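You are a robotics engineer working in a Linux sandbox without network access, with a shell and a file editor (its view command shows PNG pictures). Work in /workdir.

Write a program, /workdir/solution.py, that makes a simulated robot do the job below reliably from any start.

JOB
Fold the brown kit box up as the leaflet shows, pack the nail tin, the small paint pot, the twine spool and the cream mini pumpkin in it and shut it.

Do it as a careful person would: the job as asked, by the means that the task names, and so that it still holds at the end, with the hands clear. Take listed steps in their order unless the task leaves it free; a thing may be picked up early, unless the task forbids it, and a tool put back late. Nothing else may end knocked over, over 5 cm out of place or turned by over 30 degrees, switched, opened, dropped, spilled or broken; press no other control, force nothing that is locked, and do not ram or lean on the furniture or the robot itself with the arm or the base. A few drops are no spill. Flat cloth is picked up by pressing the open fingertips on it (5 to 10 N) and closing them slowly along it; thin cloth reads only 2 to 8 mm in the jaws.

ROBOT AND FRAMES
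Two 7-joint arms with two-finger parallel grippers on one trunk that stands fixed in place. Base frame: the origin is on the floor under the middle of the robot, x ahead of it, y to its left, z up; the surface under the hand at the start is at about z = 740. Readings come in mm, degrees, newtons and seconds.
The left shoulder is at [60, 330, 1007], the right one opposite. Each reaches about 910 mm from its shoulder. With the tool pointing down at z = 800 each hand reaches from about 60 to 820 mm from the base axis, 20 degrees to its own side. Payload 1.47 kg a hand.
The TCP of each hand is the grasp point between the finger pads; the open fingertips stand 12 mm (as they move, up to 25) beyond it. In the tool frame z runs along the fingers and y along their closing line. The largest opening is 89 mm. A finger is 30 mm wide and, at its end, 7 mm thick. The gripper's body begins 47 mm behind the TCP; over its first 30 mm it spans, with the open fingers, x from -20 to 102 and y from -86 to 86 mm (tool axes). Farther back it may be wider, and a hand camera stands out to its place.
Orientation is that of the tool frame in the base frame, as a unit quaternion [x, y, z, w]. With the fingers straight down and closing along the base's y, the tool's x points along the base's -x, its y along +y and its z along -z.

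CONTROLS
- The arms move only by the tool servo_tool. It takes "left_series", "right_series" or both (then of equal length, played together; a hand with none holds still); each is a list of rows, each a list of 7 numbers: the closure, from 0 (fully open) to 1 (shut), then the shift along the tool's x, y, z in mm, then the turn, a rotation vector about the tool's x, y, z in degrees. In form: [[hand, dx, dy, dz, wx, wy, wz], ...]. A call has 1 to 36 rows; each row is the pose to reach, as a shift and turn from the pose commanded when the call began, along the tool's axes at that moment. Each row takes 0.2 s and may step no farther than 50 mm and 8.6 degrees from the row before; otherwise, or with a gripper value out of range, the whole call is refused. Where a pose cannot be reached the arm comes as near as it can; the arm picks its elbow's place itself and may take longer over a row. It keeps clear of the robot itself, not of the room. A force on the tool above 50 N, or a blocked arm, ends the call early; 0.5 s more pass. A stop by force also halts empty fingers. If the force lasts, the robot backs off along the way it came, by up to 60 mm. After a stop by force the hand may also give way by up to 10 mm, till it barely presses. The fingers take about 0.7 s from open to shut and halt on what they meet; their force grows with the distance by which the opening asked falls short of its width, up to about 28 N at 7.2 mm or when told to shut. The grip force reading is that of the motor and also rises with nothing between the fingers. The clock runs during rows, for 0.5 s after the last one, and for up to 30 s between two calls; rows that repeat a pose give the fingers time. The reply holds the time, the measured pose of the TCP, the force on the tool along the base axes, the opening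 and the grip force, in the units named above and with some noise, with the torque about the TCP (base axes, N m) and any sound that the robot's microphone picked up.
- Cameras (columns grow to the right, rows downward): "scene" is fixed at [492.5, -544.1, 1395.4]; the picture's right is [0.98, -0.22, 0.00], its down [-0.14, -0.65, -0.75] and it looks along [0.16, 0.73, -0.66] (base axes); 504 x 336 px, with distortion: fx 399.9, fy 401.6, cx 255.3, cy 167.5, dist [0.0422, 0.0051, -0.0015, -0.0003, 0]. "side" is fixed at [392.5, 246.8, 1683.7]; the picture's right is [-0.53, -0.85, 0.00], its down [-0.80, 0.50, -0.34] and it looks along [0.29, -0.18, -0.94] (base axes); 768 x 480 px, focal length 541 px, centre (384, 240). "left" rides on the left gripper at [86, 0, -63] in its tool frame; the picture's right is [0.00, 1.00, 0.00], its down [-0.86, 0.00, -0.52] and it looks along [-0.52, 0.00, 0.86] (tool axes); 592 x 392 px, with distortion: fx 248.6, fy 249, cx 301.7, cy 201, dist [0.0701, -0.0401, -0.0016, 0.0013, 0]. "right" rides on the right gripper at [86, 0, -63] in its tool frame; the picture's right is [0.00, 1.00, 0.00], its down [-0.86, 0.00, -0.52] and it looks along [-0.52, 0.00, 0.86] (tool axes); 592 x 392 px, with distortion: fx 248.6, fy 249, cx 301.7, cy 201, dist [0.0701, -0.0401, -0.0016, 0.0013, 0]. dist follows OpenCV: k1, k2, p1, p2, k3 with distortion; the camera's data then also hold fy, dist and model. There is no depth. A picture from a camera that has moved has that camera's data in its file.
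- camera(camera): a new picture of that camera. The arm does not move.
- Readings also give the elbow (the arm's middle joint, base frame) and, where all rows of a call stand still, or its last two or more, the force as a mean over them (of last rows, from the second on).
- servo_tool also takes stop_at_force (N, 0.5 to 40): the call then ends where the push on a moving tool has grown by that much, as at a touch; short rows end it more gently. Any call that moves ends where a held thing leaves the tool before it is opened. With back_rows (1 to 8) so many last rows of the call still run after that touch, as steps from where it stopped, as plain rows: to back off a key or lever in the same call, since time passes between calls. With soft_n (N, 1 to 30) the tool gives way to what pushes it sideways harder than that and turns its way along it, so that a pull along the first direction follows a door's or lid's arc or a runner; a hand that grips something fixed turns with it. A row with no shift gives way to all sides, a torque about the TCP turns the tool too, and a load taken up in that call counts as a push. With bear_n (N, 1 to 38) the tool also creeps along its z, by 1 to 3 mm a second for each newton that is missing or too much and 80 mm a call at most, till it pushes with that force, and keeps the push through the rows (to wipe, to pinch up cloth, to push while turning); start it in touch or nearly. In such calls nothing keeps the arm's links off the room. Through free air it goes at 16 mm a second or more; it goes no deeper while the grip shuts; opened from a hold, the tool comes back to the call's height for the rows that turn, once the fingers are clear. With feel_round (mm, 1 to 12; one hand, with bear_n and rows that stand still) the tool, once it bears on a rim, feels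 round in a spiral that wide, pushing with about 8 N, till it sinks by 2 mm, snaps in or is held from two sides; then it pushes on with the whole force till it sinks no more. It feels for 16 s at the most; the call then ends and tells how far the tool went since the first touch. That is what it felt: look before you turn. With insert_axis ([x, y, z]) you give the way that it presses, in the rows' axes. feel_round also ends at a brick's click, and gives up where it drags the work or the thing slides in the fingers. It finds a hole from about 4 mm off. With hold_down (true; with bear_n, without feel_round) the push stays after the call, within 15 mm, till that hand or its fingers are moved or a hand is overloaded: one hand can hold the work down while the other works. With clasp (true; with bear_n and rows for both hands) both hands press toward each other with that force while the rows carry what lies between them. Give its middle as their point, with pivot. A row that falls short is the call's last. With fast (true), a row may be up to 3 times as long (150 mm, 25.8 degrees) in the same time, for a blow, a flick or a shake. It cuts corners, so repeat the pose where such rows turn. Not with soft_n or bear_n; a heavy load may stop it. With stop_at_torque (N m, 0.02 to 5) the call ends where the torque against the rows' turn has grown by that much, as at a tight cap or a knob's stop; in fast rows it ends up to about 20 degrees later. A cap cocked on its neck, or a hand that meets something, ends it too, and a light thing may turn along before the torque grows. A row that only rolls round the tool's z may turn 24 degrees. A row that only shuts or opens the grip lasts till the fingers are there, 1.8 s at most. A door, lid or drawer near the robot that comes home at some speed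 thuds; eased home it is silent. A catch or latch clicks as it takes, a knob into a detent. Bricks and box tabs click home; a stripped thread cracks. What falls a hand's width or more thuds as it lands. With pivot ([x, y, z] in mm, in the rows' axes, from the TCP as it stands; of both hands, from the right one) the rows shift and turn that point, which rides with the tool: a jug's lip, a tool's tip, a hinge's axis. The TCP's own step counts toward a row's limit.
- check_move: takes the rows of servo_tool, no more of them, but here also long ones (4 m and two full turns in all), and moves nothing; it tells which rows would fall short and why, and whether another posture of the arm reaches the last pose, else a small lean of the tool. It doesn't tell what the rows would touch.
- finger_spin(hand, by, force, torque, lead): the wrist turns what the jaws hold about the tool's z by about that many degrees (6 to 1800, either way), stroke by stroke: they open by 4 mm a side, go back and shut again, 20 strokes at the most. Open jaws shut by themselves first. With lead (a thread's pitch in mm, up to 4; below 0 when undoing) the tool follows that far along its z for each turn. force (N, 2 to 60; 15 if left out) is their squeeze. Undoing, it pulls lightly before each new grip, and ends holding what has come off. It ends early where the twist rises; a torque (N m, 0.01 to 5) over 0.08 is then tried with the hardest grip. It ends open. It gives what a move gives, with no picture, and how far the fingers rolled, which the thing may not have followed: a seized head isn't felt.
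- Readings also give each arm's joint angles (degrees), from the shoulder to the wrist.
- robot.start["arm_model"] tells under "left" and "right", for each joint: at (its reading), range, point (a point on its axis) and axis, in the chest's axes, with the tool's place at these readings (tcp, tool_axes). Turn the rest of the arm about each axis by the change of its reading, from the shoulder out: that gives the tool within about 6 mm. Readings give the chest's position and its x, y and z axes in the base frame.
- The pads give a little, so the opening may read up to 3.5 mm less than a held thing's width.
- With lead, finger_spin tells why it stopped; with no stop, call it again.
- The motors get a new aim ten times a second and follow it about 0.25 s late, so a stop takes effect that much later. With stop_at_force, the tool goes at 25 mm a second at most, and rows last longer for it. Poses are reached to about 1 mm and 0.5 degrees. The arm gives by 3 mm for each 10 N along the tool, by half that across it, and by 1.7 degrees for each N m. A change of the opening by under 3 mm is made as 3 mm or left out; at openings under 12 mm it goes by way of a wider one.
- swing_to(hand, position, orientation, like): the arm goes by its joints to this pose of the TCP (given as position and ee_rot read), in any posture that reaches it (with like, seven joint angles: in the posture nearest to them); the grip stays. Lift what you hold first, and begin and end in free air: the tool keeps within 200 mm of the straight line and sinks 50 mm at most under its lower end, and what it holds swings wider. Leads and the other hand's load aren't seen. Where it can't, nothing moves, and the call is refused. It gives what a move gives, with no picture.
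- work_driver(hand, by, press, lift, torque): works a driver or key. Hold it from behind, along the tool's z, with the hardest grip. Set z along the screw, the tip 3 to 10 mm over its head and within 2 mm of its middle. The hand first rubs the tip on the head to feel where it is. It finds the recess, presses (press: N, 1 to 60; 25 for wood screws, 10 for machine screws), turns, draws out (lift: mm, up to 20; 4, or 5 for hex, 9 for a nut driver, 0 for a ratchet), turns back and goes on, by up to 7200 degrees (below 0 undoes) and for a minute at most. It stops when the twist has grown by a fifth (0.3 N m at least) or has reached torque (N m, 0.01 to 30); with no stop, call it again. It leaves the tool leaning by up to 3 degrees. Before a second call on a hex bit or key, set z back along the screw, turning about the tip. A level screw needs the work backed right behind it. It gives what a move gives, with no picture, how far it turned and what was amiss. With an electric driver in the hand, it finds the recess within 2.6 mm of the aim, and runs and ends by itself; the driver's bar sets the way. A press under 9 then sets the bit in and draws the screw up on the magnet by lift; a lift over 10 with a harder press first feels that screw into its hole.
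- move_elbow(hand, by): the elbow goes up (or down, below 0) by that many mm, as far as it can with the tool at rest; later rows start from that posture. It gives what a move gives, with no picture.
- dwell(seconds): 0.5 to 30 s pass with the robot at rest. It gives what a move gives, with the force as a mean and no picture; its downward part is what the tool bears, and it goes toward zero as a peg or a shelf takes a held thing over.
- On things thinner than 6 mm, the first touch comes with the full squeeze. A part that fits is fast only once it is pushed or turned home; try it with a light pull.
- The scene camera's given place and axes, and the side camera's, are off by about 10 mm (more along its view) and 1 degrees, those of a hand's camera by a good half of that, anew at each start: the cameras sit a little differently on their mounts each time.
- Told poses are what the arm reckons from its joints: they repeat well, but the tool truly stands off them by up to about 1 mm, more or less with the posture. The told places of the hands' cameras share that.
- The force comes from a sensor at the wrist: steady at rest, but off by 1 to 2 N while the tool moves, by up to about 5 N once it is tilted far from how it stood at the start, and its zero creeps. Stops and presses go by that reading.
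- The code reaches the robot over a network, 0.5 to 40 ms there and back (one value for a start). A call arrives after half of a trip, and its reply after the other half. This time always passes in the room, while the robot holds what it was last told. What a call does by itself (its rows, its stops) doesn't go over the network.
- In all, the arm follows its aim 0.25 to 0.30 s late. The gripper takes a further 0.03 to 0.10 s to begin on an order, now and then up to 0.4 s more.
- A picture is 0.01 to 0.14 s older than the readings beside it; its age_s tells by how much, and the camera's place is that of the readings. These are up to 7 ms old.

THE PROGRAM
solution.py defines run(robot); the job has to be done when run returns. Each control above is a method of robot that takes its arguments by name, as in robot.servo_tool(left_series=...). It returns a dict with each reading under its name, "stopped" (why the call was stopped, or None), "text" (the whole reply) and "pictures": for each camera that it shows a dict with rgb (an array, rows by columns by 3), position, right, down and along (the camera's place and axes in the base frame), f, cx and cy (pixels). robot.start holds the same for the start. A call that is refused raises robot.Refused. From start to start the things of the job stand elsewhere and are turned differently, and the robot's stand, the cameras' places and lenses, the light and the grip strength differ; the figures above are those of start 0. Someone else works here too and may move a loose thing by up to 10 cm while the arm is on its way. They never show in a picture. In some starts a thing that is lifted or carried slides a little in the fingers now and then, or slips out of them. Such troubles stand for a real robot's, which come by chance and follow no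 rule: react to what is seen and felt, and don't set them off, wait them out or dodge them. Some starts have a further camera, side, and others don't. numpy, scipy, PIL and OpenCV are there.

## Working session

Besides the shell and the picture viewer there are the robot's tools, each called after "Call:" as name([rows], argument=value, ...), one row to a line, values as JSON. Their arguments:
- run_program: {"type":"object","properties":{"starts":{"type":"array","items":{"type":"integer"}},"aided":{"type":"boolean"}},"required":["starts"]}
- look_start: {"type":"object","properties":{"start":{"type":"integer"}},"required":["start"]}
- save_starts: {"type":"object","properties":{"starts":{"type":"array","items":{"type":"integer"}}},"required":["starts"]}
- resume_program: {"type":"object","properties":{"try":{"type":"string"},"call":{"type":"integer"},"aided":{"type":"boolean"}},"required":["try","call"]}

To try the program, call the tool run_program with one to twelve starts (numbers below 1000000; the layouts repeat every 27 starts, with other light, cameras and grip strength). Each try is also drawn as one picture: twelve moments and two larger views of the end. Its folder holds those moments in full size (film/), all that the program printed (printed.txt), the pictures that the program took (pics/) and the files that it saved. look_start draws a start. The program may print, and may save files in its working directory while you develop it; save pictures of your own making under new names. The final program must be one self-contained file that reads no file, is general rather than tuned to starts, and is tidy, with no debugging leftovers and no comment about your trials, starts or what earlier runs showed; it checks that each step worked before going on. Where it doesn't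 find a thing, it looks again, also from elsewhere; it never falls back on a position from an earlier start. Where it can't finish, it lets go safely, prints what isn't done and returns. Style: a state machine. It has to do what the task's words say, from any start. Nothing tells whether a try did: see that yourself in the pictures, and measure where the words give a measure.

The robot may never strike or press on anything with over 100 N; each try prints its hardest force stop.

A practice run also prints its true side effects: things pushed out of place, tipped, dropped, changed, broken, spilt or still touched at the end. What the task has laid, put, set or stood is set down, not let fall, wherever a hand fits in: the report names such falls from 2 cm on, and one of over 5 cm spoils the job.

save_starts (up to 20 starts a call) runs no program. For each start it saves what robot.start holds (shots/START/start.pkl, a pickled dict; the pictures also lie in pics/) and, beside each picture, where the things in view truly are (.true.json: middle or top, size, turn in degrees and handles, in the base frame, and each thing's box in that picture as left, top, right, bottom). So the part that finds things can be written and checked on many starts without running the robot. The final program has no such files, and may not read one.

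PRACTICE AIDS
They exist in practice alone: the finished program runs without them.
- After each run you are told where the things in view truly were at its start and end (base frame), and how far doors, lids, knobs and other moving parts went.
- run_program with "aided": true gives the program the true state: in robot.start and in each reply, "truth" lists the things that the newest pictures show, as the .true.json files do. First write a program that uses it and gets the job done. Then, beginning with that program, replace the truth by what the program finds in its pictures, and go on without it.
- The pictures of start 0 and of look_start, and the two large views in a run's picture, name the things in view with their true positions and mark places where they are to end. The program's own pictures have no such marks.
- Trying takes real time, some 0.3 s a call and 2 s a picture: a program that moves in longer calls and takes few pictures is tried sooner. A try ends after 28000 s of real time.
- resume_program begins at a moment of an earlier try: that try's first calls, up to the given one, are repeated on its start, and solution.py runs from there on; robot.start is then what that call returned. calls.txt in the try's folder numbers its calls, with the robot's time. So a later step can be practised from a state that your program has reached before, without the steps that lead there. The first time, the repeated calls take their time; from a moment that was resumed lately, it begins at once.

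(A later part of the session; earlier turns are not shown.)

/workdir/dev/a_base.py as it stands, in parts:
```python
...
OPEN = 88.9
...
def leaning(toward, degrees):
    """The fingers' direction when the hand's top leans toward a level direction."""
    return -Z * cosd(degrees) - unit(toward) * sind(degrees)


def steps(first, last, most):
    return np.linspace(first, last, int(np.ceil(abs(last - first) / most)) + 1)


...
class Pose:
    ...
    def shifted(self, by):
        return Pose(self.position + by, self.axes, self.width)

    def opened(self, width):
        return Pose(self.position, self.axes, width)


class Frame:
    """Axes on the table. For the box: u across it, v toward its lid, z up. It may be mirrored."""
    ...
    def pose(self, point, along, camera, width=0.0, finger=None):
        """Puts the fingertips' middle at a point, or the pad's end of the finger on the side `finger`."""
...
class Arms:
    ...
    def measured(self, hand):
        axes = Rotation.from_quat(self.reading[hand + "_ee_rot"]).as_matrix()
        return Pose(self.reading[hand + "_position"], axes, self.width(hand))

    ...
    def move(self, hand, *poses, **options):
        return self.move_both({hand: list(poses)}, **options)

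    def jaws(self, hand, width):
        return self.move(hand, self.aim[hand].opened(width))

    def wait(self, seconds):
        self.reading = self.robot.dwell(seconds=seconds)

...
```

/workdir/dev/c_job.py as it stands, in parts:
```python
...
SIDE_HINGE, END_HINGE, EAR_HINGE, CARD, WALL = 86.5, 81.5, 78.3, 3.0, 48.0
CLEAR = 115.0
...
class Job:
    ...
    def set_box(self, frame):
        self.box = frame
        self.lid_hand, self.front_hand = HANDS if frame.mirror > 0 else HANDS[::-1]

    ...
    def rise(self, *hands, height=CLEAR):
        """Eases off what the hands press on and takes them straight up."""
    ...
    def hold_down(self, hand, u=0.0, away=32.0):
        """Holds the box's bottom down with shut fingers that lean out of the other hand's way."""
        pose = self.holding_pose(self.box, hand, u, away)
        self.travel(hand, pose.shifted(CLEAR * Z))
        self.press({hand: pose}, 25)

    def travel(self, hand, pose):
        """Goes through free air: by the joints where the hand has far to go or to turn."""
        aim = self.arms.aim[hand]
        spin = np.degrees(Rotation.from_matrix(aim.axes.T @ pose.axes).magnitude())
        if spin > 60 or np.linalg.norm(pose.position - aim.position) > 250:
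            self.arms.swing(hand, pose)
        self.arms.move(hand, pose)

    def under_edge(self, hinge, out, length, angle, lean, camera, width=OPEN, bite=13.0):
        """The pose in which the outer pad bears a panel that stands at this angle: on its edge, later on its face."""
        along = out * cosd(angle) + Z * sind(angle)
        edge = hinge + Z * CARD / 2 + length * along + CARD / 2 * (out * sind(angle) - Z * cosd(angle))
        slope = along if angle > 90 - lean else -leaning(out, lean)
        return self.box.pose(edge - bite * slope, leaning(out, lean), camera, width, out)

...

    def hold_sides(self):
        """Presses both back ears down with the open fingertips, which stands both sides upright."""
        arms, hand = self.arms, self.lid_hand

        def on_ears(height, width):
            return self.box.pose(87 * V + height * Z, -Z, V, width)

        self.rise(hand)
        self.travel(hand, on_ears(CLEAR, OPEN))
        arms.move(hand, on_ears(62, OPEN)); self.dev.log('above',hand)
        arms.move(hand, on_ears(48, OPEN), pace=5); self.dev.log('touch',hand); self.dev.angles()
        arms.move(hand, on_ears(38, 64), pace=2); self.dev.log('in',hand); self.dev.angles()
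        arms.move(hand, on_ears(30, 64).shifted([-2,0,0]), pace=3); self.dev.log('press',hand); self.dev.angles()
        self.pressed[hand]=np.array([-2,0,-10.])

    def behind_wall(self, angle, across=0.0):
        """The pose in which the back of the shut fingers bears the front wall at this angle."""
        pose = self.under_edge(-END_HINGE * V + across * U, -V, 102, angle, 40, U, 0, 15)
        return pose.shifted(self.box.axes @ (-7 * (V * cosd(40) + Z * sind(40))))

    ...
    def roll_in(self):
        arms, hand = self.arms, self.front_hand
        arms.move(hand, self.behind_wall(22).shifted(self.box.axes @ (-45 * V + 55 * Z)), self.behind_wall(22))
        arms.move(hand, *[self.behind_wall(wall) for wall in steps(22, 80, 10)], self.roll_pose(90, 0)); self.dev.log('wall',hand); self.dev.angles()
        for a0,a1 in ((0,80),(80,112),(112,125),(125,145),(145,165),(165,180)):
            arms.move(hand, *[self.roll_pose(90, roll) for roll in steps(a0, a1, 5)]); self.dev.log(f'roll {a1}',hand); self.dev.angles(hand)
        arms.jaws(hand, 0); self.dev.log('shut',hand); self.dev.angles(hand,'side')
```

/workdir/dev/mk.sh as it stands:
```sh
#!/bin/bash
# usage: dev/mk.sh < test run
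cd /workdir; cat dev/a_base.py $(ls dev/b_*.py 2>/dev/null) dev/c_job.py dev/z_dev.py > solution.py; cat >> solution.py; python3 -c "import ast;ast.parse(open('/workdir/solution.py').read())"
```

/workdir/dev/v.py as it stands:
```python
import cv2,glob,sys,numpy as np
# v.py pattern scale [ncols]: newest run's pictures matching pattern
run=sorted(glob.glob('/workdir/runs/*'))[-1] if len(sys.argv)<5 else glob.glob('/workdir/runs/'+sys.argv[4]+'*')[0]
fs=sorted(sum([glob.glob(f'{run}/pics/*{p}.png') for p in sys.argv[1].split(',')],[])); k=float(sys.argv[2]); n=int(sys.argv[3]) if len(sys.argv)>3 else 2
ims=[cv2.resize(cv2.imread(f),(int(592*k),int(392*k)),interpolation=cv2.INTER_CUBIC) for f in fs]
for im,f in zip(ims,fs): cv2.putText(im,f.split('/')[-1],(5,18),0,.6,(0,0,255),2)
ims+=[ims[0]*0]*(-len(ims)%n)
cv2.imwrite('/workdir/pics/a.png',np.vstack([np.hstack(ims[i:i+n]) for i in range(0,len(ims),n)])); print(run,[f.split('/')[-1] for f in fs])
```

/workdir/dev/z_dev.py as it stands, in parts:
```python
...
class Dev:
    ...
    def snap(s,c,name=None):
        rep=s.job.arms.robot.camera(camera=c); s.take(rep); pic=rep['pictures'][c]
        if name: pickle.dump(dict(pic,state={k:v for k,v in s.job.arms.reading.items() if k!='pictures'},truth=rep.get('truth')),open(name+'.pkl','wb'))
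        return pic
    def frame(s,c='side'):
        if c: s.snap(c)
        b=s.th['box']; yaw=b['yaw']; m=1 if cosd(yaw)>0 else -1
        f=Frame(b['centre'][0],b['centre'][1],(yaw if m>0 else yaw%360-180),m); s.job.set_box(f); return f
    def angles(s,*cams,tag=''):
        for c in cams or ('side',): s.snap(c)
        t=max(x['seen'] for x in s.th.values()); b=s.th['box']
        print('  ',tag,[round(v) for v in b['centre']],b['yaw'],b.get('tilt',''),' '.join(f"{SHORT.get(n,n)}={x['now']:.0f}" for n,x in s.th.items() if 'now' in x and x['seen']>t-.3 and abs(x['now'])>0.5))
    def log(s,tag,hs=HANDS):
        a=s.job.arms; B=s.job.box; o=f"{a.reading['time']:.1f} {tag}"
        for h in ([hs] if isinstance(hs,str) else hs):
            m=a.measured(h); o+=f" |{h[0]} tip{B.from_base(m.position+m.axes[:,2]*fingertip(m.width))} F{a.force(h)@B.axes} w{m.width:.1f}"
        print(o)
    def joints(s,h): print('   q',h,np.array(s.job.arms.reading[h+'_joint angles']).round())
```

Call:
resume_program(try="023_start15", call=129, aided=true)

```text
start 15: the program ran to its end; ended at 226 s after 22 calls; force stops 3, the hardest at 64 N; side effects: kit box is still touched; kit box inner is still touched; picture: runs/032_start15/film.png
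truly, at the start (base frame, mm): brown kit box middle [544.0, 51.0, 741.0], turned 169.0 degrees; nail tin middle [733.0, 9.0, 753.0], turned -32.0 degrees; brown kit box inside top [544.0, 50.0, 743.0], turned 169.0 degrees; small paint pot middle [772.0, 210.0, 757.0], turned -19.0 degrees; twine spool middle [787.0, 92.0, 757.0], turned 103.0 degrees; cream mini pumpkin middle [818.0, -106.0, 758.0], turned 15.0 degrees; brown kit box right front ear middle [455.0, 177.0, 741.0], turned to -0.0 degrees (shut 90.0, open 0.0); brown kit box right lid wing middle [407.0, -136.0, 741.0], turned to 0.0 degrees (shut 90.0, open 0.0); brown kit box inner wall middle [574.0, 209.0, 741.0], turned to 0.0 degrees (shut 90.0, open 0.0); brown kit box lid middle [506.0, -151.0, 741.0], turned to 0.0 degrees (shut 90.0, open 0.0); brown kit box wall top middle [569.0, 182.0, 741.0], turned to -0.0 degrees (shut 90.0, open 0.0); brown kit box front wall middle [564.0, 155.0, 741.0], turned to -0.0 degrees (shut 90.0, open 0.0); brown kit box right back ear middle [416.0, -32.0, 741.0], turned to 0.0 degrees (shut 90.0, open 0.0); brown kit box back wall middle [525.0, -53.0, 741.0], turned to -0.0 degrees (shut 90.0, open 0.0); brown kit box lid flap middle [488.0, -246.0, 741.0], turned to 0.0 degrees (shut 90.0, open 0.0); brown kit box right side middle [435.0, 72.0, 741.0], turned to 0.0 degrees (shut 90.0, open 0.0)
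truly, at the end (base frame, mm): brown kit box middle [446.0, 49.0, 741.0], turned 180.0 degrees; nail tin middle [733.0, 9.0, 753.0], turned -32.0 degrees; brown kit box inside top [446.0, 47.0, 743.0], turned 180.0 degrees; small paint pot middle [772.0, 210.0, 757.0], turned -19.0 degrees; twine spool middle [787.0, 92.0, 757.0], turned 103.0 degrees; cream mini pumpkin middle [818.0, -106.0, 758.0], turned 15.0 degrees; brown kit box wall top middle [447.0, 127.0, 792.0], turned to 33.1 degrees (shut 90.0, open 0.0); brown kit box inner wall middle [447.0, 104.0, 806.0], turned to 26.2 degrees (shut 90.0, open 0.0); brown kit box front wall middle [447.0, 130.0, 766.0], turned to 92.0 degrees (shut 90.0, open 0.0); brown kit box back wall middle [446.0, -57.0, 741.0], turned to 0.0 degrees (shut 90.0, open 0.0); brown kit box right back ear middle [381.0, -36.0, 770.0], turned to 76.2 degrees (shut 90.0, open 0.0); brown kit box left back ear middle [512.0, -36.0, 770.0], turned to 76.7 degrees (shut 90.0, open 0.0); brown kit box left front ear middle [510.0, 123.0, 771.0], turned to 98.6 degrees (shut 90.0, open 0.0); brown kit box right front ear middle [383.0, 123.0, 771.0], turned to 98.8 degrees (shut 90.0, open 0.0); brown kit box right side middle [355.0, 49.0, 765.0], turned to 78.1 degrees (shut 90.0, open 0.0); brown kit box left side middle [538.0, 49.0, 765.0], turned to 78.3 degrees (shut 90.0, open 0.0)
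truly, parts that move: brown kit box right front ear turns from 90 (shut) to 0 (open) degrees: -0 at the start, -0 to 123.7 on the way, 98.8 at the end; brown kit box right lid wing turns from 90 (shut) to 0 (open) degrees: 0 at the start, 0 to 0 on the way, 0 at the end; brown kit box inner wall turns from 90 (shut) to 0 (open) degrees: 0 at the start, 0 to 39 on the way, 26.2 at the end; brown kit box lid turns from 90 (shut) to 0 (open) degrees: 0 at the start, 0 to 0 on the way, -0 at the end; brown kit box wall top turns from 90 (shut) to 0 (open) degrees: -0 at the start, -0 to 42.9 on the way, 33.1 at the end; brown kit box front wall turns from 90 (shut) to 0 (open) degrees: -0 at the start, -0 to 97.2 on the way, 92 at the end; brown kit box right back ear turns from 90 (shut) to 0 (open) degrees: 0 at the start, 0 to 76.4 on the way, 76.2 at the end; brown kit box back wall turns from 90 (shut) to 0 (open) degrees: -0 at the start, -0 to -0 on the way, 0 at the end
 inner=39 sR=76 sL=76 top=39 feR=122 front=95 feL=122
218.9 roll 125 |l tip[  3.6 -67.   45. ] F[-3.5  3.9 25.6] w35.5
    [443, 68, 741] -179.0 0 beL=77 beR=76 inner=39 sR=77 sL=77 top=40 feR=124 front=96 feL=123
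220.7 !! stopped in row 5 (left hand): the force on the tool passed its limit at 60 N (the readings are from after the stop); the commanded pose is now the measured one stops so far: 1, the hardest at 60 N / stopped in row 5 (left hand): the force on the tool passed its limit at 60 N (the readings are from after the stop); the commanded pose is now the measured one |l tip[  4.6 -66.4  50.7] F[-2.3 -2.8  5. ] w27.5
220.7 roll 145 |l tip[  4.6 -66.4  50.7] F[-2.3 -2.8  5. ] w27.5
    [444, 67, 741] -180.0 0 beL=77 beR=76 inner=35 sR=78 sL=78 top=43 feR=122 front=95 feL=121
221.7 !! stopped in row 3 (left hand): the force on the tool passed its limit at 64 N (the readings are from after the stop); the commanded pose is now the measured one stops so far: 2, the hardest at 64 N / stopped in row 3 (left hand): the force on the tool passed its limit at 64 N (the readings are from after the stop); the commanded pose is now the measured one |l tip[  6.5 -65.6  52.5] F[-1.8 -0.4  5.8] w25.3
221.7 roll 165 |l tip[  6.5 -65.6  52.5] F[-1.8 -0.4  5.8] w25.3
    [445, 65, 741] 180.0 0 beL=77 beR=76 inner=35 sR=78 sL=78 top=43 feR=117 front=94 feL=118
222.8 !! stopped in row 4 (left hand): the force on the tool passed its limit at 64 N (the readings are from after the stop); the commanded pose is now the measured one stops so far: 3, the hardest at 64 N / stopped in row 4 (left hand): the force on the tool passed its limit at 64 N (the readings are from after the stop); the commanded pose is now the measured one |l tip[  7.1 -63.2  56.9] F[-1.3 -2.2  5.7] w15.7
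222.8 roll 180 |l tip[  7.1 -63.2  56.9] F[-1.3 -2.2  5.7] w15.7
    [446, 64, 741] 180.0 0 beL=77 beR=76 inner=33 sR=78 sL=78 top=42 feR=111 front=94 feL=111
223.8 !! None stops so far: 3, the hardest at 64 N |l tip[  8.1 -62.   59.1] F[-1.2  0.3  8. ] w0.0
223.8 shut |l tip[  8.1 -62.   59.1] F[-1.2  0.3  8. ] w0.0
    [446, 63, 741] 180.0 0 beL=77 beR=76 inner=31 sR=78 sL=78 top=42 feR=105 front=92 feL=105
226.0 !! None stops so far: 3, the hardest at 64 N |l tip[  8.3 -61.5  61. ] F[-0.5 -1.4  2. ] w30.1
226.0 open |l tip[  8.3 -61.5  61. ] F[-0.5 -1.4  2. ] w30.1 |r tip[ 1.5 43.4  5. ] F[ 0.7 -1.1  0.5] w0.0
    [446, 49, 741] 180.0 0 beL=77 beR=76 inner=26 sR=78 sL=78 top=33 feR=99 front=92 feL=99
```

```bash
cd /workdir; for r in 017 018 019 020 021 022 024; do echo == $r; cut -c1-220 runs/${r}_start15/printed.txt | tail -32; done
```

```text
== 017
    [488, 64, 742] 178.0 0 
27.0 side |l tip[-66.9 -45.8  52.3] F[-5.1 -1.2 -0.3] w88.9 |r tip[19.9 31.2  3.3] F[ 0.7 -2.4 20.5] w0.0
    [491, 65, 741] 178.0 0 sR=55
29.6 side |l tip[-22.  -44.8  48.8] F[-2.8  0.1  3.1] w88.9 |r tip[20.  31.3  3.3] F[ 0.7 -2.2 20.8] w0.0
    [491, 65, 741] 178.0 0 sR=130
    [489, 64, 742] 178.0 0 sR=77
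Traceback (most recent call last):
  File "solution.py", line 358, in run
    j.far_side(d.th['right side']['now'],Frame(450,65,0,-1)); d.angles()
    ~~~~~~~~~~^^^^^^^^^^^^^^^^^^^^^^^^^^^^^^^^^^^^^^^^^^^^^^
  File "solution.py", line 298, in far_side
    self.travel(holder, grip.shifted(-90 * grip.axes[:, 2]))
    ~~~~~~~~~~~^^^^^^^^^^^^^^^^^^^^^^^^^^^^^^^^^^^^^^^^^^^^^
  File "solution.py", line 259, in travel
    self.arms.swing(hand, pose)
    ~~~~~~~~~~~~~~~^^^^^^^^^^^^
  File "solution.py", line 171, in swing
    self.reading = self.robot.swing_to(hand=hand, position=pose.position.tolist(), orientation=orientation.tolist(),
                   ~~~~~~~~~~~~~~~~~~~^^^^^^^^^^^^^^^^^^^^^^^^^^^^^^^^^^^^^^^^^^^^^^^^^^^^^^^^^^^^^^^^^^^^^^^^^^^^^^
Refused: it found no way there; nothing moved
== 018
53.3 grip |r tip[-91.4  44.5  22.8] F[ 0.3 -0.   0.1] w2.9
    [490, 64, 742] 178.0 0 sR=77
55.0 tilt |r tip[-132.7   49.    21.6] F[0.9 0.3 0.5] w2.9
    [451, 65, 742] 180.0 0 sR=66
[562.0, 64.0, 742.0] [355.0, 65.0, 764.0]
56.7 under |l tip[ 91.7 -47.8  25.2] F[ 4.9 -0.9  0.2] w88.9
    [448, 66, 743] -180.0 2 sR=68 sL=-1
    [443, 64, 742] -180.0 0 sR=76
    [444, 65, 741] -179.0 0 sR=76
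69.9 side |l tip[ 65.  -46.1  54.3] F[ 0.1 -0.1 -0.2] w88.9 |r tip[ 9.3 32.2  3. ] F[-0.3 -1.4 22.4] w0.0
    [444, 65, 741] -179.0 0 sR=76
72.5 side |l tip[ 20.7 -45.5  47. ] F[-0.1  0.3  0.1] w88.9 |r tip[ 9.3 32.2  3. ] F[-0.4 -1.3 22.4] w0.0
    [444, 65, 741] -179.0 0 sR=76
    [444, 65, 741] -179.0 0 sR=76
== 019
52.7 grip |r tip[-91.2  44.1  22.9] F[ 0.2 -0.2 -0.1] w2.9
54.4 tilt |r tip[-139.4   47.9   14.5] F[-0.  -0.4  1.5] w2.9
    [443, 65, 751] 180.0 11 sR=77
[551.0, 65.0, 773.0] [348.0, 65.0, 756.0]
55.8 under |l tip[ 87.4 -46.3  25. ] F[-0.6 -0.1  0. ] w88.9
    [443, 65, 752] 180.0 12 sR=77
    [442, 66, 746] -180.0 5 sR=76
    [437, 67, 741] -178.0 0 sR=76
69.3 side |l tip[ 65.3 -46.   53.4] F[-0.1  0.3  0. ] w88.9 |r tip[19.6 31.6  2.9] F[ 0.2 -2.2 24.9] w0.0
    [437, 67, 741] -178.0 0 sR=76
71.9 side |l tip[ 19.9 -45.5  45.5] F[-0.2  0.2  0. ] w88.9 |r tip[19.6 31.6  2.9] F[ 0.2 -2.2 24.9] w0.0
    [437, 67, 741] -178.0 0 sR=76
    [437, 67, 741] -178.0 0 sR=76
== 020
52.7 grip |r tip[-91.2  44.1  22.9] F[ 0.2 -0.2 -0.1] w2.9
54.5 tilt |r tip[-139.9   47.7   11.7] F[ 0.6 -0.1  1.1] w2.9
    [442, 65, 755] -180.0 15 sR=78
[549.0, 66.0, 784.0] [348.0, 65.0, 753.0]
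55.9 under |l tip[ 79.7 -46.2  29.2] F[-0.2 -0.1 -0.1] w88.9
    [442, 66, 755] -180.0 16 sR=78
    [441, 65, 749] -180.0 9 sR=76
    [433, 66, 741] -177.0 0 sR=76 sL=14
68.3 side |l tip[ 67.4 -45.6  56.3] F[ 2.5  0.8 -3.4] w88.9 |r tip[20.  31.   3.1] F[-0.3 -1.3 22. ] w0.0
    [433, 66, 741] -177.0 0 sR=76 sL=49
70.9 side |l tip[ 24.9 -44.6  52.9] F[3.5 0.2 3.5] w88.9 |r tip[19.9 31.   3.1] F[-0.7 -1.1 22.7] w0.0
    [433, 66, 741] -177.0 0 sR=76 sL=117
    [433, 66, 741] -177.0 0 sR=76 sL=69
87.5 ear |l tip[  67.8 -108.3   24.8] F[ 3.4 -1.5  9.2] w0.0
    [432, 65, 741] -176.0 0 sR=76 sL=136 beL=-2
89.3 ear |l tip[ 60.9 -65.6  25. ] F[ 5.3 -5.   7.5] w0.0
    [430, 63, 741] -175.0 0 sR=76 sL=140 beL=-10 feL=-10
    [428, 64, 741] -174.0 0 sR=76 sL=82 feL=-1
97.2 !! stopped in row 2 (right hand): the force on the tool passed its limit at 78 N (the readings are from after the stop); the commanded pose is now the measured one stops so far: 1, the hardest at 78 N / stopped in r
99.2 !! None stops so far: 1, the hardest at 78 N |l tip[ -61.7 -108.6   25.7] F[-7.9 -8.2 22.6] w0.0
99.2 ear |l tip[ -61.7 -108.6   25.7] F[-7.9 -8.2 22.6] w0.0
    [439, 58, 742] -176.0 1 sR=137 beR=-6 sL=82 feL=-1
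101.0 !! None stops so far: 1, the hardest at 78 N |l tip[-55.5 -61.9  18.9] F[-2.3 -1.3  1.6] w0.0
101.0 ear |l tip[-55.5 -61.9  18.9] F[-2.3 -1.3  1.6] w0.0
    [455, 40, 741] -179.0 0 sR=131 beR=-1 sL=82 feL=-1
105.7 !! None stops so far: 1, the hardest at 78 N |l tip[-50.1 -80.3  79.2] F[-0.2  0.5  0.3] w0.0
    [459, 43, 741] 176.0 0 sR=79 feR=1 beR=-1 sL=82 feL=-1
== 021
52.7 grip |r tip[-91.5  49.9  21.5] F[ 0.3 -0.3  0. ] w2.9
54.7 tilt |r tip[-139.7   53.7    7.9] F[ 0.6 -0.7  1.7] w2.9
    [441, 65, 758] 180.0 19 sR=79
55.9 astride |l tip[ 89.4 -51.2  58.6] F[-0.3  0.  -0.1] w88.9 |r tip[-95.9  49.7   7.7] F[ 0.1 -0.5  0.9] w2.9
    [441, 65, 758] 180.0 19 sR=79
57.1 25 |l tip[ 87.2 -51.6  50. ] F[ 3.4 -0.8  1.9] w25.3 |r tip[-98.6  51.3   5.4] F[-3.3  0.4  0.1] w3.2
    [435, 65, 759] -179.0 23 sR=84 back=-1 sL=8
62.7 0 |l tip[ 84.  -50.7  49. ] F[ 0.  -0.3  2.1] w3.2 |r tip[-96.5  49.9   8.1] F[-2.1  0.2  3.2] w2.9
    [440, 65, 756] -180.0 18 sR=77 sL=46
70.6 rolled |l tip[ 71.7 -51.4  15.6] F[-0.1  0.6  0.8] w3.2
    [434, 67, 743] -180.0 3 sR=76 sL=132
    [443, 67, 742] 180.0 0 sR=76 sL=78
102.1 ear |l tip[-51.1 -92.4  27.8] F[ 0.  -3.   2.5] w3.2
    [444, 68, 741] -180.0 0 sR=87 feR=70 sL=78
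104.9 ear |l tip[-60.1 -52.3  27.4] F[ 0.1 -3.3  0.2] w3.2
    [444, 68, 741] -180.0 0 sR=87 feR=136 sL=78
    [444, 67, 741] -180.0 0 sR=77 feR=77 sL=78
   q left [ 24. -13.   6. 157. -11.  26.  51.]
122.7 ear |l tip[ 51.6 -92.9  26.5] F[ 3.5 -0.8 -1.6] w3.2
    [443, 67, 741] -180.0 0 sR=77 feR=77 sL=89 feL=70
125.5 ear |l tip[ 60.  -52.7  26.6] F[ 1.4 -2.2  0. ] w3.2
    [443, 67, 741] -180.0 0 sR=77 feR=77 sL=89 feL=134
    [443, 67, 741] -180.0 0 sR=77 feR=77 sL=78 feL=76
   q left [ 20.  18.  -0. 113.   5.  60.   6.]
== 022
163.0 !! stopped in row 9 (right hand): the held thing left the tool; the commanded pose is now the measured one stopped in row 9 (right hand): the held thing left the tool; the commanded pose is now the measured one |r 
    [443, 66, 741] 180.0 0 feL=76 beL=77 sL=77 beR=74 sR=76 feR=77
196.6 below |l tip[ -63.8 -159.4    4.6] F[-0.9 -2.  -0.3] w40.3
198.8 up |l tip[ -33.1 -129.4   87.1] F[-1.3 -1.5 -0.3] w40.3
    [444, 65, 741] -180.0 0 feL=76 beL=77 sL=77 front=41 beR=74 top=8 sR=76 inner=7 feR=77
200.4 up |l tip[-14.4 -97.1 109.6] F[ 0.7 -1.5 -0.6] w40.3
    [444, 65, 741] -180.0 0 feL=81 beL=77 sL=74 front=64 beR=74 top=8 sR=74 inner=7 feR=81
202.0 up |l tip[-14.7 -64.3 115.3] F[ 0.3 -1.5  0. ] w40.3
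    [444, 65, 741] -180.0 0 feL=88 beL=77 sL=74 front=84 beR=74 top=8 sR=73 inner=7 feR=87
    [444, 65, 741] -180.0 0 feL=76 beL=77 sL=74 front=44 beR=74 top=1 sR=73 inner=1 feR=77
210.2 wall |l tip[   5.4 -110.9   88.8] F[-0.5 -0.4  0.3] w53.1
    [444, 65, 741] -180.0 0 feL=76 beL=77 sL=74 front=54 beR=74 top=1 sR=73 inner=1 feR=77
212.6 roll 50 |l tip[  5.4 -85.1  84.7] F[ 0.1 -1.3  0.5] w53.1
    [444, 65, 741] -180.0 0 feL=82 beL=77 sL=73 front=67 beR=74 top=3 sR=72 inner=2 feR=81
214.5 roll 90 |l tip[  5.3 -69.   70. ] F[-0.9 -0.6 -0.3] w53.1
    [444, 65, 741] -180.0 0 feL=86 beL=77 sL=73 front=78 beR=74 top=4 sR=72 inner=4 feR=85
216.3 roll 125 |l tip[  5.6 -66.   48.4] F[-0.8 -2.3  1.4] w38.7
    [444, 65, 741] -180.0 0 feL=88 beL=77 sL=73 front=86 beR=74 top=2 sR=72 inner=1 feR=88
217.9 roll 150 |l tip[  5.5 -69.1  35.2] F[-0.8 -1.8  0.9] w27.5
    [444, 65, 741] -180.0 0 feL=89 beL=77 sL=73 front=88 beR=74 top=1 sR=72 inner=1 feR=89
219.7 roll 180 |l tip[  8.9 -75.8  32.4] F[-9.6 -4.3 20.8] w9.9
    [444, 65, 741] -180.0 0 feL=95 beL=77 sL=73 front=92 beR=74 top=-3 sR=72 inner=-2 feR=95
220.7 shut |l tip[  9.  -77.9  31.8] F[-8.7 -6.3 19.2] w4.5
    [444, 65, 741] -180.0 0 feL=103 beL=77 sL=73 front=94 beR=74 top=-4 sR=72 inner=-8 feR=102
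== 024
57.2 0 |l tip[ 89.4 -50.4  60.2] F[-0.3  0.8  2.2] w3.2
    [441, 67, 741] 180.0 0 sL=60
80.0 side |l tip[ 23.6 -45.7  48.8] F[ 4.8 -0.2  1.3] w88.9
    [442, 68, 741] 180.0 0 sR=76 sL=134
81.2 side |l tip[ 22.2 -45.9  44.8] F[ 7.6 -1.7  7.1] w88.9
    [442, 68, 741] -180.0 0 sR=76 sL=139 beL=-7 feL=-7
82.3 side |l tip[ 22.2 -45.8  39.3] F[ 9.7 -1.3 10.1] w88.9
    [442, 68, 741] -180.0 0 sR=76 sL=143 beL=-18 feL=-18
    [441, 68, 741] -180.0 0 sR=76 sL=86 beL=-12 feL=-12
97.9 side |l tip[-22.1 -44.8  47.2] F[-3.3 -0.4  4. ] w88.9
    [441, 68, 741] -180.0 0 sR=135 feR=-1 beR=-1 sL=86 beL=-12 feL=-12
99.1 side |l tip[-20.2 -45.1  39.6] F[-10.6   0.    8.5] w88.9
    [443, 68, 741] 180.0 0 sR=142 feR=-13 beR=-13 sL=86 beL=-12 feL=-12
100.3 side |l tip[-19.  -44.6  33.7] F[-13.5  -2.9  13.4] w88.9
    [444, 67, 741] 179.0 0 sR=147 feR=-27 beR=-27 sL=86 beL=-12 feL=-12
    [445, 67, 741] 179.0 0 sR=90 feR=-25 beR=-25 sL=86 beL=-12
```

```bash
cd /workdir; ls runs/024_start15; sed -n 18,27p runs/017_start15/calls.txt; dev/mk.sh <<'EOF'
def run(robot):
    j=Job(robot); d=Dev(j); d.frame(); a=j.arms; d.log('x'); d.angles()
    hand=j.front_hand
    def bearing(angle):
        return j.under_edge(-SIDE_HINGE * U - 45 * V, -U, 48.5, angle, 28, -V, bite=15)
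    j.hold_down(j.lid_hand,20)
    a.move(hand,bearing(60).shifted(50*Z),bearing(60))
    def cyc(t,n=1):
        for i in range(n):
            a.move(hand,*[bearing(x) for x in steps(70,143,12)])
            if i==n-1: d.angles(tag='in')
            if t: a.wait(t); d.log('held',hand)
            a.move(hand,*[bearing(x) for x in steps(143,66,12)])
        d.angles(tag=f'rest after {t} x{n}')
    cyc(0); cyc(0,4); cyc(30); a.wait(20); d.angles(tag='later'); cyc(30)
EOF
```

```text
calls.txt
film
film.png
pics
printed.txt
solution.py
18 27.0 s servo_tool
19 27.0 s camera
20 29.6 s servo_tool
21 29.6 s camera
22 38.1 s dwell
23 40.4 s servo_tool
24 41.7 s servo_tool
25 43.4 s servo_tool
26 43.4 s camera
27 43.5 s camera
```

Call:
resume_program(try="017_start15", call=25, aided=true)

```text
start 15: the program ran to its end; ended at 161 s after 33 calls; force stops 0; side effects: kit box is still touched; picture: runs/033_start15/film.png
truly, at the start (base frame, mm): brown kit box middle [544.0, 51.0, 741.0], turned 169.0 degrees; nail tin middle [733.0, 9.0, 753.0], turned -32.0 degrees; brown kit box inside top [544.0, 50.0, 743.0], turned 169.0 degrees; small paint pot middle [772.0, 210.0, 757.0], turned -19.0 degrees; twine spool middle [787.0, 92.0, 757.0], turned 103.0 degrees; cream mini pumpkin middle [818.0, -106.0, 758.0], turned 15.0 degrees; brown kit box right front ear middle [455.0, 177.0, 741.0], turned to -0.0 degrees (shut 90.0, open 0.0); brown kit box right lid wing middle [407.0, -136.0, 741.0], turned to 0.0 degrees (shut 90.0, open 0.0); brown kit box inner wall middle [574.0, 209.0, 741.0], turned to 0.0 degrees (shut 90.0, open 0.0); brown kit box lid middle [506.0, -151.0, 741.0], turned to 0.0 degrees (shut 90.0, open 0.0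); brown kit box wall top middle [569.0, 182.0, 741.0], turned to -0.0 degrees (shut 90.0, open 0.0); brown kit box front wall middle [564.0, 155.0, 741.0], turned to -0.0 degrees (shut 90.0, open 0.0); brown kit box right back ear middle [416.0, -32.0, 741.0], turned to 0.0 degrees (shut 90.0, open 0.0); brown kit box back wall middle [525.0, -53.0, 741.0], turned to -0.0 degrees (shut 90.0, open 0.0); brown kit box lid flap middle [488.0, -246.0, 741.0], turned to 0.0 degrees (shut 90.0, open 0.0); brown kit box right side middle [435.0, 72.0, 741.0], turned to 0.0 degrees (shut 90.0, open 0.0)
truly, at the end (base frame, mm): brown kit box middle [491.0, 65.0, 741.0], turned 178.0 degrees; nail tin middle [733.0, 9.0, 753.0], turned -32.0 degrees; brown kit box inside top [491.0, 63.0, 743.0], turned 178.0 degrees; small paint pot middle [772.0, 210.0, 757.0], turned -19.0 degrees; twine spool middle [787.0, 92.0, 757.0], turned 103.0 degrees; cream mini pumpkin middle [818.0, -106.0, 758.0], turned 15.0 degrees; brown kit box right side middle [400.0, 69.0, 765.0], turned to 80.5 degrees (shut 90.0, open 0.0); brown kit box back wall middle [487.0, -41.0, 741.0], turned to 0.0 degrees (shut 90.0, open 0.0); brown kit box right front ear middle [404.0, 176.0, 765.0], turned to -1.3 degrees (shut 90.0, open 0.0); brown kit box left side middle [601.0, 61.0, 742.0], turned to 0.0 degrees (shut 90.0, open 0.0); brown kit box left back ear middle [597.0, -44.0, 742.0], turned to 0.0 degrees (shut 90.0, open 0.0); brown kit box front wall middle [495.0, 171.0, 741.0], turned to -0.0 degrees (shut 90.0, open 0.0); brown kit box right back ear middle [396.0, -36.0, 765.0], turned to -1.3 degrees (shut 90.0, open 0.0); brown kit box wall top middle [496.0, 198.0, 742.0], turned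 to 0.1 degrees (shut 90.0, open 0.0); brown kit box inner wall middle [497.0, 225.0, 742.0], turned to -0.0 degrees (shut 90.0, open 0.0); brown kit box lid middle [483.0, -141.0, 741.0], turned to -0.0 degrees (shut 90.0, open 0.0)
truly, parts that move: brown kit box right front ear turns from 90 (shut) to 0 (open) degrees: -0 at the start, -1.9 to -0 on the way, -1.3 at the end; brown kit box right lid wing turns from 90 (shut) to 0 (open) degrees: 0 at the start, 0 to 0 on the way, 0 at the end; brown kit box inner wall turns from 90 (shut) to 0 (open) degrees: 0 at the start, 0 to 0 on the way, -0 at the end; brown kit box lid turns from 90 (shut) to 0 (open) degrees: 0 at the start, 0 to 0 on the way, -0 at the end; brown kit box wall top turns from 90 (shut) to 0 (open) degrees: -0 at the start, -0 to 0.1 on the way, 0.1 at the end; brown kit box front wall turns from 90 (shut) to 0 (open) degrees: -0 at the start, -0 to -0 on the way, -0 at the end; brown kit box right back ear turns from 90 (shut) to 0 (open) degrees: 0 at the start, -1.9 to 0 on the way, -1.3 at the end; brown kit box back wall turns from 90 (shut) to 0 (open) degrees: -0 at the start, -0 to -0 on the way, 0 at the end
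43.4 x |l tip[-65.7 -44.5 114.9] F[ 0.   0.3 -0.4] w88.9 |r tip[ 17.7  32.3 115.7] F[ 0.6 -1.6 -0.2] w0.0
    [489, 64, 742] 178.0 0 sR=77
   in [490, 65, 741] 178.0 0 sR=135 feR=-1 beR=-1
   rest after 0 x1 [490, 65, 741] 178.0 0 sR=78 feR=-1 beR=-1
   in [490, 65, 741] 178.0 0 sR=135 feR=-1 beR=-1
   rest after 0 x4 [490, 65, 741] 178.0 0 sR=79 feR=-1 beR=-1
   in [490, 65, 741] 178.0 0 sR=135 feR=-2 beR=-2
103.0 held |l tip[-22.3 -45.3  44.7] F[-3.3  0.6  4.3] w88.9
   rest after 30 x1 [491, 65, 741] 178.0 0 sR=80 feR=-1 beR=-1
   later [491, 65, 741] 178.0 0 sR=80 feR=-1 beR=-1
   in [491, 65, 741] 178.0 0 sR=134 feR=-1 beR=-1
158.4 held |l tip[-22.6 -45.1  45.2] F[-2.6  0.6  3. ] w88.9
   rest after 30 x1 [491, 65, 741] 178.0 0 sR=80 feR=-1 beR=-1
```

```bash
cd /workdir; python3 - <<'EOF'
s=open('dev/c_job.py').read()
i=s.index('    def hold_sides'); k=s.index('    def behind_wall')
s=s[:i]+'''    def hold_sides(self):
        """Lays the open fingers across both back ears and presses them down, which stands both sides upright."""
        arms, hand = self.arms, self.lid_hand
        along = leaning(V, 80)

        def on_ears(height, width):
            return self.box.pose(87 * V + (height + 15) * Z + 20 * along, along, Z, width)

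        self.rise(hand)
        self.travel(hand, on_ears(CLEAR, OPEN)); self.dev.joints(hand)
        arms.move(hand, on_ears(62, OPEN)); self.dev.log('above',hand)
        arms.move(hand, on_ears(48, OPEN), pace=5); self.dev.log('touch',hand); self.dev.angles()
        arms.move(hand, on_ears(40, 72), pace=2); self.dev.log('in',hand); self.dev.angles()
        for h in (36,32,28):
            arms.move(hand, on_ears(h, 72), pace=3); self.dev.log('press',hand); self.dev.angles()
        self.dev.snap(hand); self.dev.snap('scene')

'''+s[k:]
open('dev/c_job.py','w').write(s)
EOF
dev/mk.sh <<'EOF'
def run(robot):
    j=Job(robot); d=Dev(j); d.frame(); a=j.arms; d.log('x'); d.angles()
    l=j.lid_hand
    a.move(l,a.aim[l].shifted(16*Z)); a.aim[l]=a.measured(l).opened(0)
    j.hold_sides()
EOF
```

```text
(no output)
```

Call:
resume_program(try="023_start15", call=129, aided=true)

```text
start 15: the program ran to its end; ended at 221 s after 19 calls; force stops 0; side effects: kit box right back ear is still touched; kit box left back ear is still touched; picture: runs/034_start15/film.png
truly, at the start (base frame, mm): brown kit box middle [544.0, 51.0, 741.0], turned 169.0 degrees; nail tin middle [733.0, 9.0, 753.0], turned -32.0 degrees; brown kit box inside top [544.0, 50.0, 743.0], turned 169.0 degrees; small paint pot middle [772.0, 210.0, 757.0], turned -19.0 degrees; twine spool middle [787.0, 92.0, 757.0], turned 103.0 degrees; cream mini pumpkin middle [818.0, -106.0, 758.0], turned 15.0 degrees; brown kit box right front ear middle [455.0, 177.0, 741.0], turned to -0.0 degrees (shut 90.0, open 0.0); brown kit box right lid wing middle [407.0, -136.0, 741.0], turned to 0.0 degrees (shut 90.0, open 0.0); brown kit box inner wall middle [574.0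, 209.0, 741.0], turned to 0.0 degrees (shut 90.0, open 0.0); brown kit box lid middle [506.0, -151.0, 741.0], turned to 0.0 degrees (shut 90.0, open 0.0); brown kit box wall top middle [569.0, 182.0, 741.0], turned to -0.0 degrees (shut 90.0, open 0.0); brown kit box front wall middle [564.0, 155.0, 741.0], turned to -0.0 degrees (shut 90.0, open 0.0); brown kit box right back ear middle [416.0, -32.0, 741.0], turned to 0.0 degrees (shut 90.0, open 0.0); brown kit box back wall middle [525.0, -53.0, 741.0], turned to -0.0 degrees (shut 90.0, open 0.0); brown kit box lid flap middle [488.0, -246.0, 741.0], turned to 0.0 degrees (shut 90.0, open 0.0); brown kit box right side middle [435.0, 72.0, 741.0], turned to 0.0 degrees (shut 90.0, open 0.0)
truly, at the end (base frame, mm): brown kit box middle [440.0, 65.0, 741.0], turned -179.0 degrees; nail tin middle [733.0, 9.0, 753.0], turned -32.0 degrees; brown kit box inside top [440.0, 64.0, 743.0], turned -179.0 degrees; small paint pot middle [772.0, 210.0, 757.0], turned -19.0 degrees; twine spool middle [787.0, 92.0, 757.0], turned 103.0 degrees; cream mini pumpkin middle [818.0, -106.0, 758.0], turned 15.0 degrees; brown kit box back wall middle [442.0, -41.0, 741.0], turned to 0.0 degrees (shut 90.0, open 0.0); brown kit box left back ear middle [502.0, -20.0, 765.0], turned to 73.8 degrees (shut 90.0, open 0.0); brown kit box right back ear middle [381.0, -21.0, 766.0], turned to 75.9 degrees (shut 90.0, open 0.0); brown kit box inner wall middle [438.0, 204.0, 796.0], turned to 1.4 degrees (shut 90.0, open 0.0); brown kit box wall top middle [438.0, 185.0, 777.0], turned to 1.3 degrees (shut 90.0, open 0.0); brown kit box left side middle [526.0, 67.0, 766.0], turned to 92.0 degrees (shut 90.0, open 0.0); brown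 kit box right side middle [353.0, 64.0, 766.0], turned to 88.3 degrees (shut 90.0, open 0.0); brown kit box lid middle [444.0, -141.0, 742.0], turned to -0.0 degrees (shut 90.0, open 0.0); brown kit box front wall middle [439.0, 165.0, 758.0], turned to 42.8 degrees (shut 90.0, open 0.0); brown kit box right front ear middle [381.0, 145.0, 766.0], turned to 84.8 degrees (shut 90.0, open 0.0)
truly, parts that move: brown kit box right front ear turns from 90 (shut) to 0 (open) degrees: -0 at the start, -0 to 84.8 on the way, 84.8 at the end; brown kit box right lid wing turns from 90 (shut) to 0 (open) degrees: 0 at the start, 0 to 0 on the way, 0 at the end; brown kit box inner wall turns from 90 (shut) to 0 (open) degrees: 0 at the start, 0 to 1.4 on the way, 1.4 at the end; brown kit box lid turns from 90 (shut) to 0 (open) degrees: 0 at the start, 0 to 0 on the way, -0 at the end; brown kit box wall top turns from 90 (shut) to 0 (open) degrees: -0 at the start, -0 to 1.4 on the way, 1.3 at the end; brown kit box front wall turns from 90 (shut) to 0 (open) degrees: -0 at the start, -0 to 45.6 on the way, 42.8 at the end; brown kit box right back ear turns from 90 (shut) to 0 (open) degrees: 0 at the start, 0 to 76.5 on the way, 75.9 at the end; brown kit box back wall turns from 90 (shut) to 0 (open) degrees: -0 at the start, -0 to -0 on the way, 0 at the end
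207.2 x |l tip[ -44.5 -167.2  106.6] F[-0.5 -0.   0.1] w40.0 |r tip[-0.6 42.6  3.2] F[-0.2  0.1 26.1] w0.0
    [443, 68, 741] -179.0 0 beL=77 beR=76 inner=1 sR=74 sL=74 top=1 feR=77 front=46
   q right [ -56.   66.   76.  138.   55.   21. -143.]
214.9 above |r tip[-0.  67.2 73.6] F[ 1.6 -2.5 -0.3] w88.9
216.1 touch |r tip[ 0.1 66.8 61.7] F[ 0.6 -1.5  5.3] w88.9
    [440, 65, 741] -179.0 0 beL=77 beR=76 inner=1 sR=74 sL=78 top=1 feR=77 front=45
217.6 in |r tip[-0.1 66.4 53.9] F[ 0.  -2.1  5.7] w70.7
    [440, 65, 741] -179.0 0 beL=76 beR=75 inner=1 sR=84 sL=90 top=1 feR=80 front=43
218.6 press |r tip[ 0.8 66.6 51.7] F[-0.1 -0.2  9.6] w70.7
    [440, 65, 741] -179.0 0 beL=74 beR=75 inner=1 sR=86 sL=92 top=1 feR=82 front=43
219.6 press |r tip[ 1.5 66.  50.9] F[ 0.7  0.1 15.1] w71.0
    [440, 65, 741] -179.0 0 beL=74 beR=76 inner=1 sR=87 sL=92 top=1 feR=84 front=43
220.6 press |r tip[ 2.2 65.9 50.4] F[ 2.   0.1 21.4] w71.0
    [440, 65, 741] -179.0 0 beL=74 beR=76 inner=1 sR=88 sL=92 top=1 feR=85 front=43
```

```bash
cd /workdir; python3 dev/v.py right,scene 1.6 2 034_start15; tail -4 runs/034_start15/calls.txt
```

```text
/workdir/runs/034_start15 ['179_right.png', '180_scene.png']
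145 220.6 s servo_tool
146 220.6 s camera
147 220.6 s camera
148 220.7 s camera
```

View /workdir/pics/a.png

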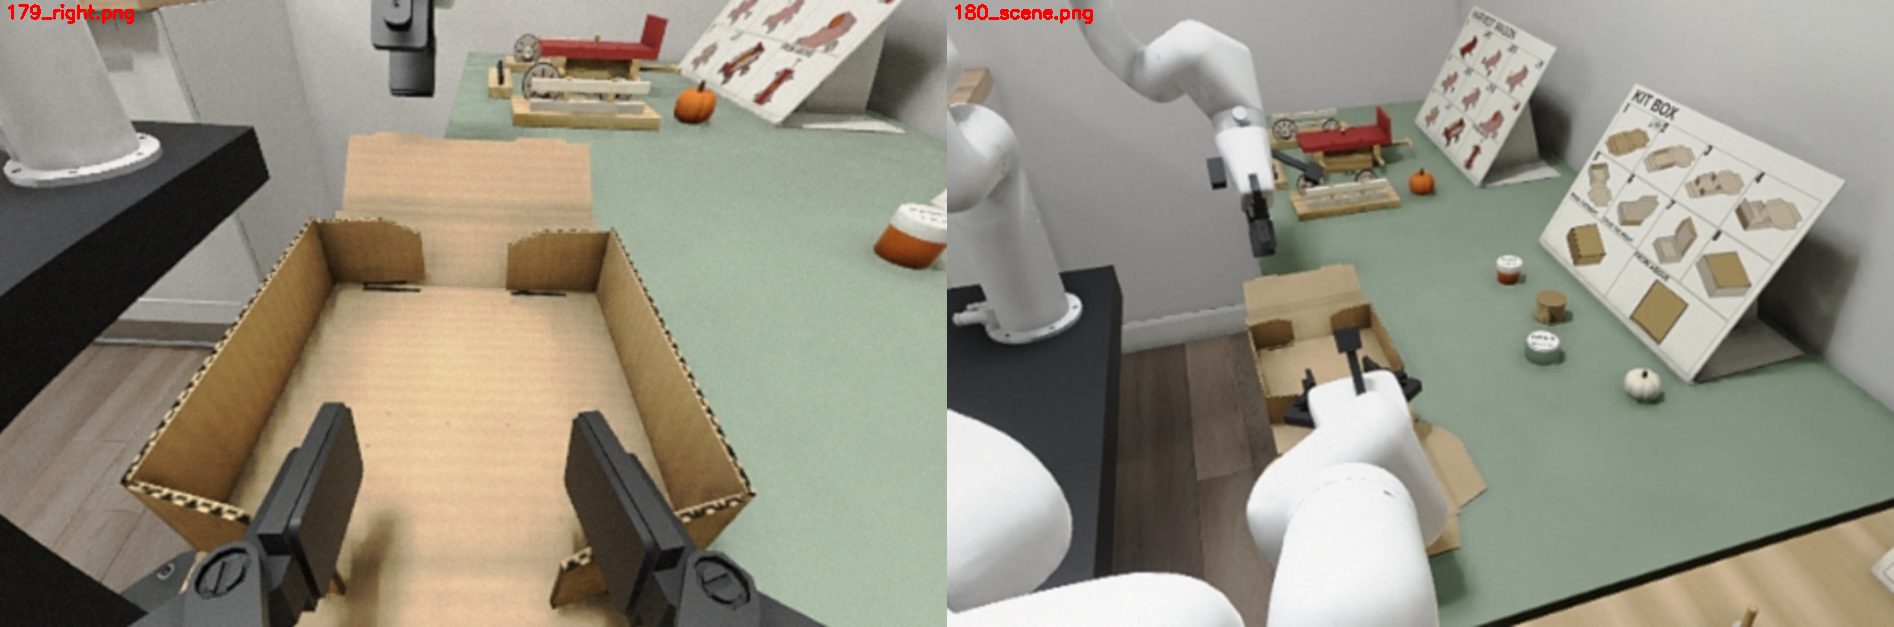

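```bash
cd /workdir; python3 - <<'EOF'
s=open('dev/c_job.py').read()
s=s.replace("self.dev.log(f'roll {a1}',hand); self.dev.angles(hand)","self.dev.log(f'roll {a1}'); self.dev.angles(self.lid_hand)")
s=s.replace("self.dev.log('shut',hand); self.dev.angles(hand,'side')","self.dev.log('shut',hand); self.dev.angles(self.lid_hand)")
open('dev/c_job.py','w').write(s)
EOF
dev/mk.sh <<'EOF'
def run(robot):
    j=Job(robot); d=Dev(j); d.frame(); a=j.arms; d.log('x')
    j.set_box(Frame(440,65,1.0,-1))
    j.roll_in()
    a.jaws(j.front_hand,30); d.log('open'); d.angles(j.lid_hand)
EOF
```

```text
(no output)
```

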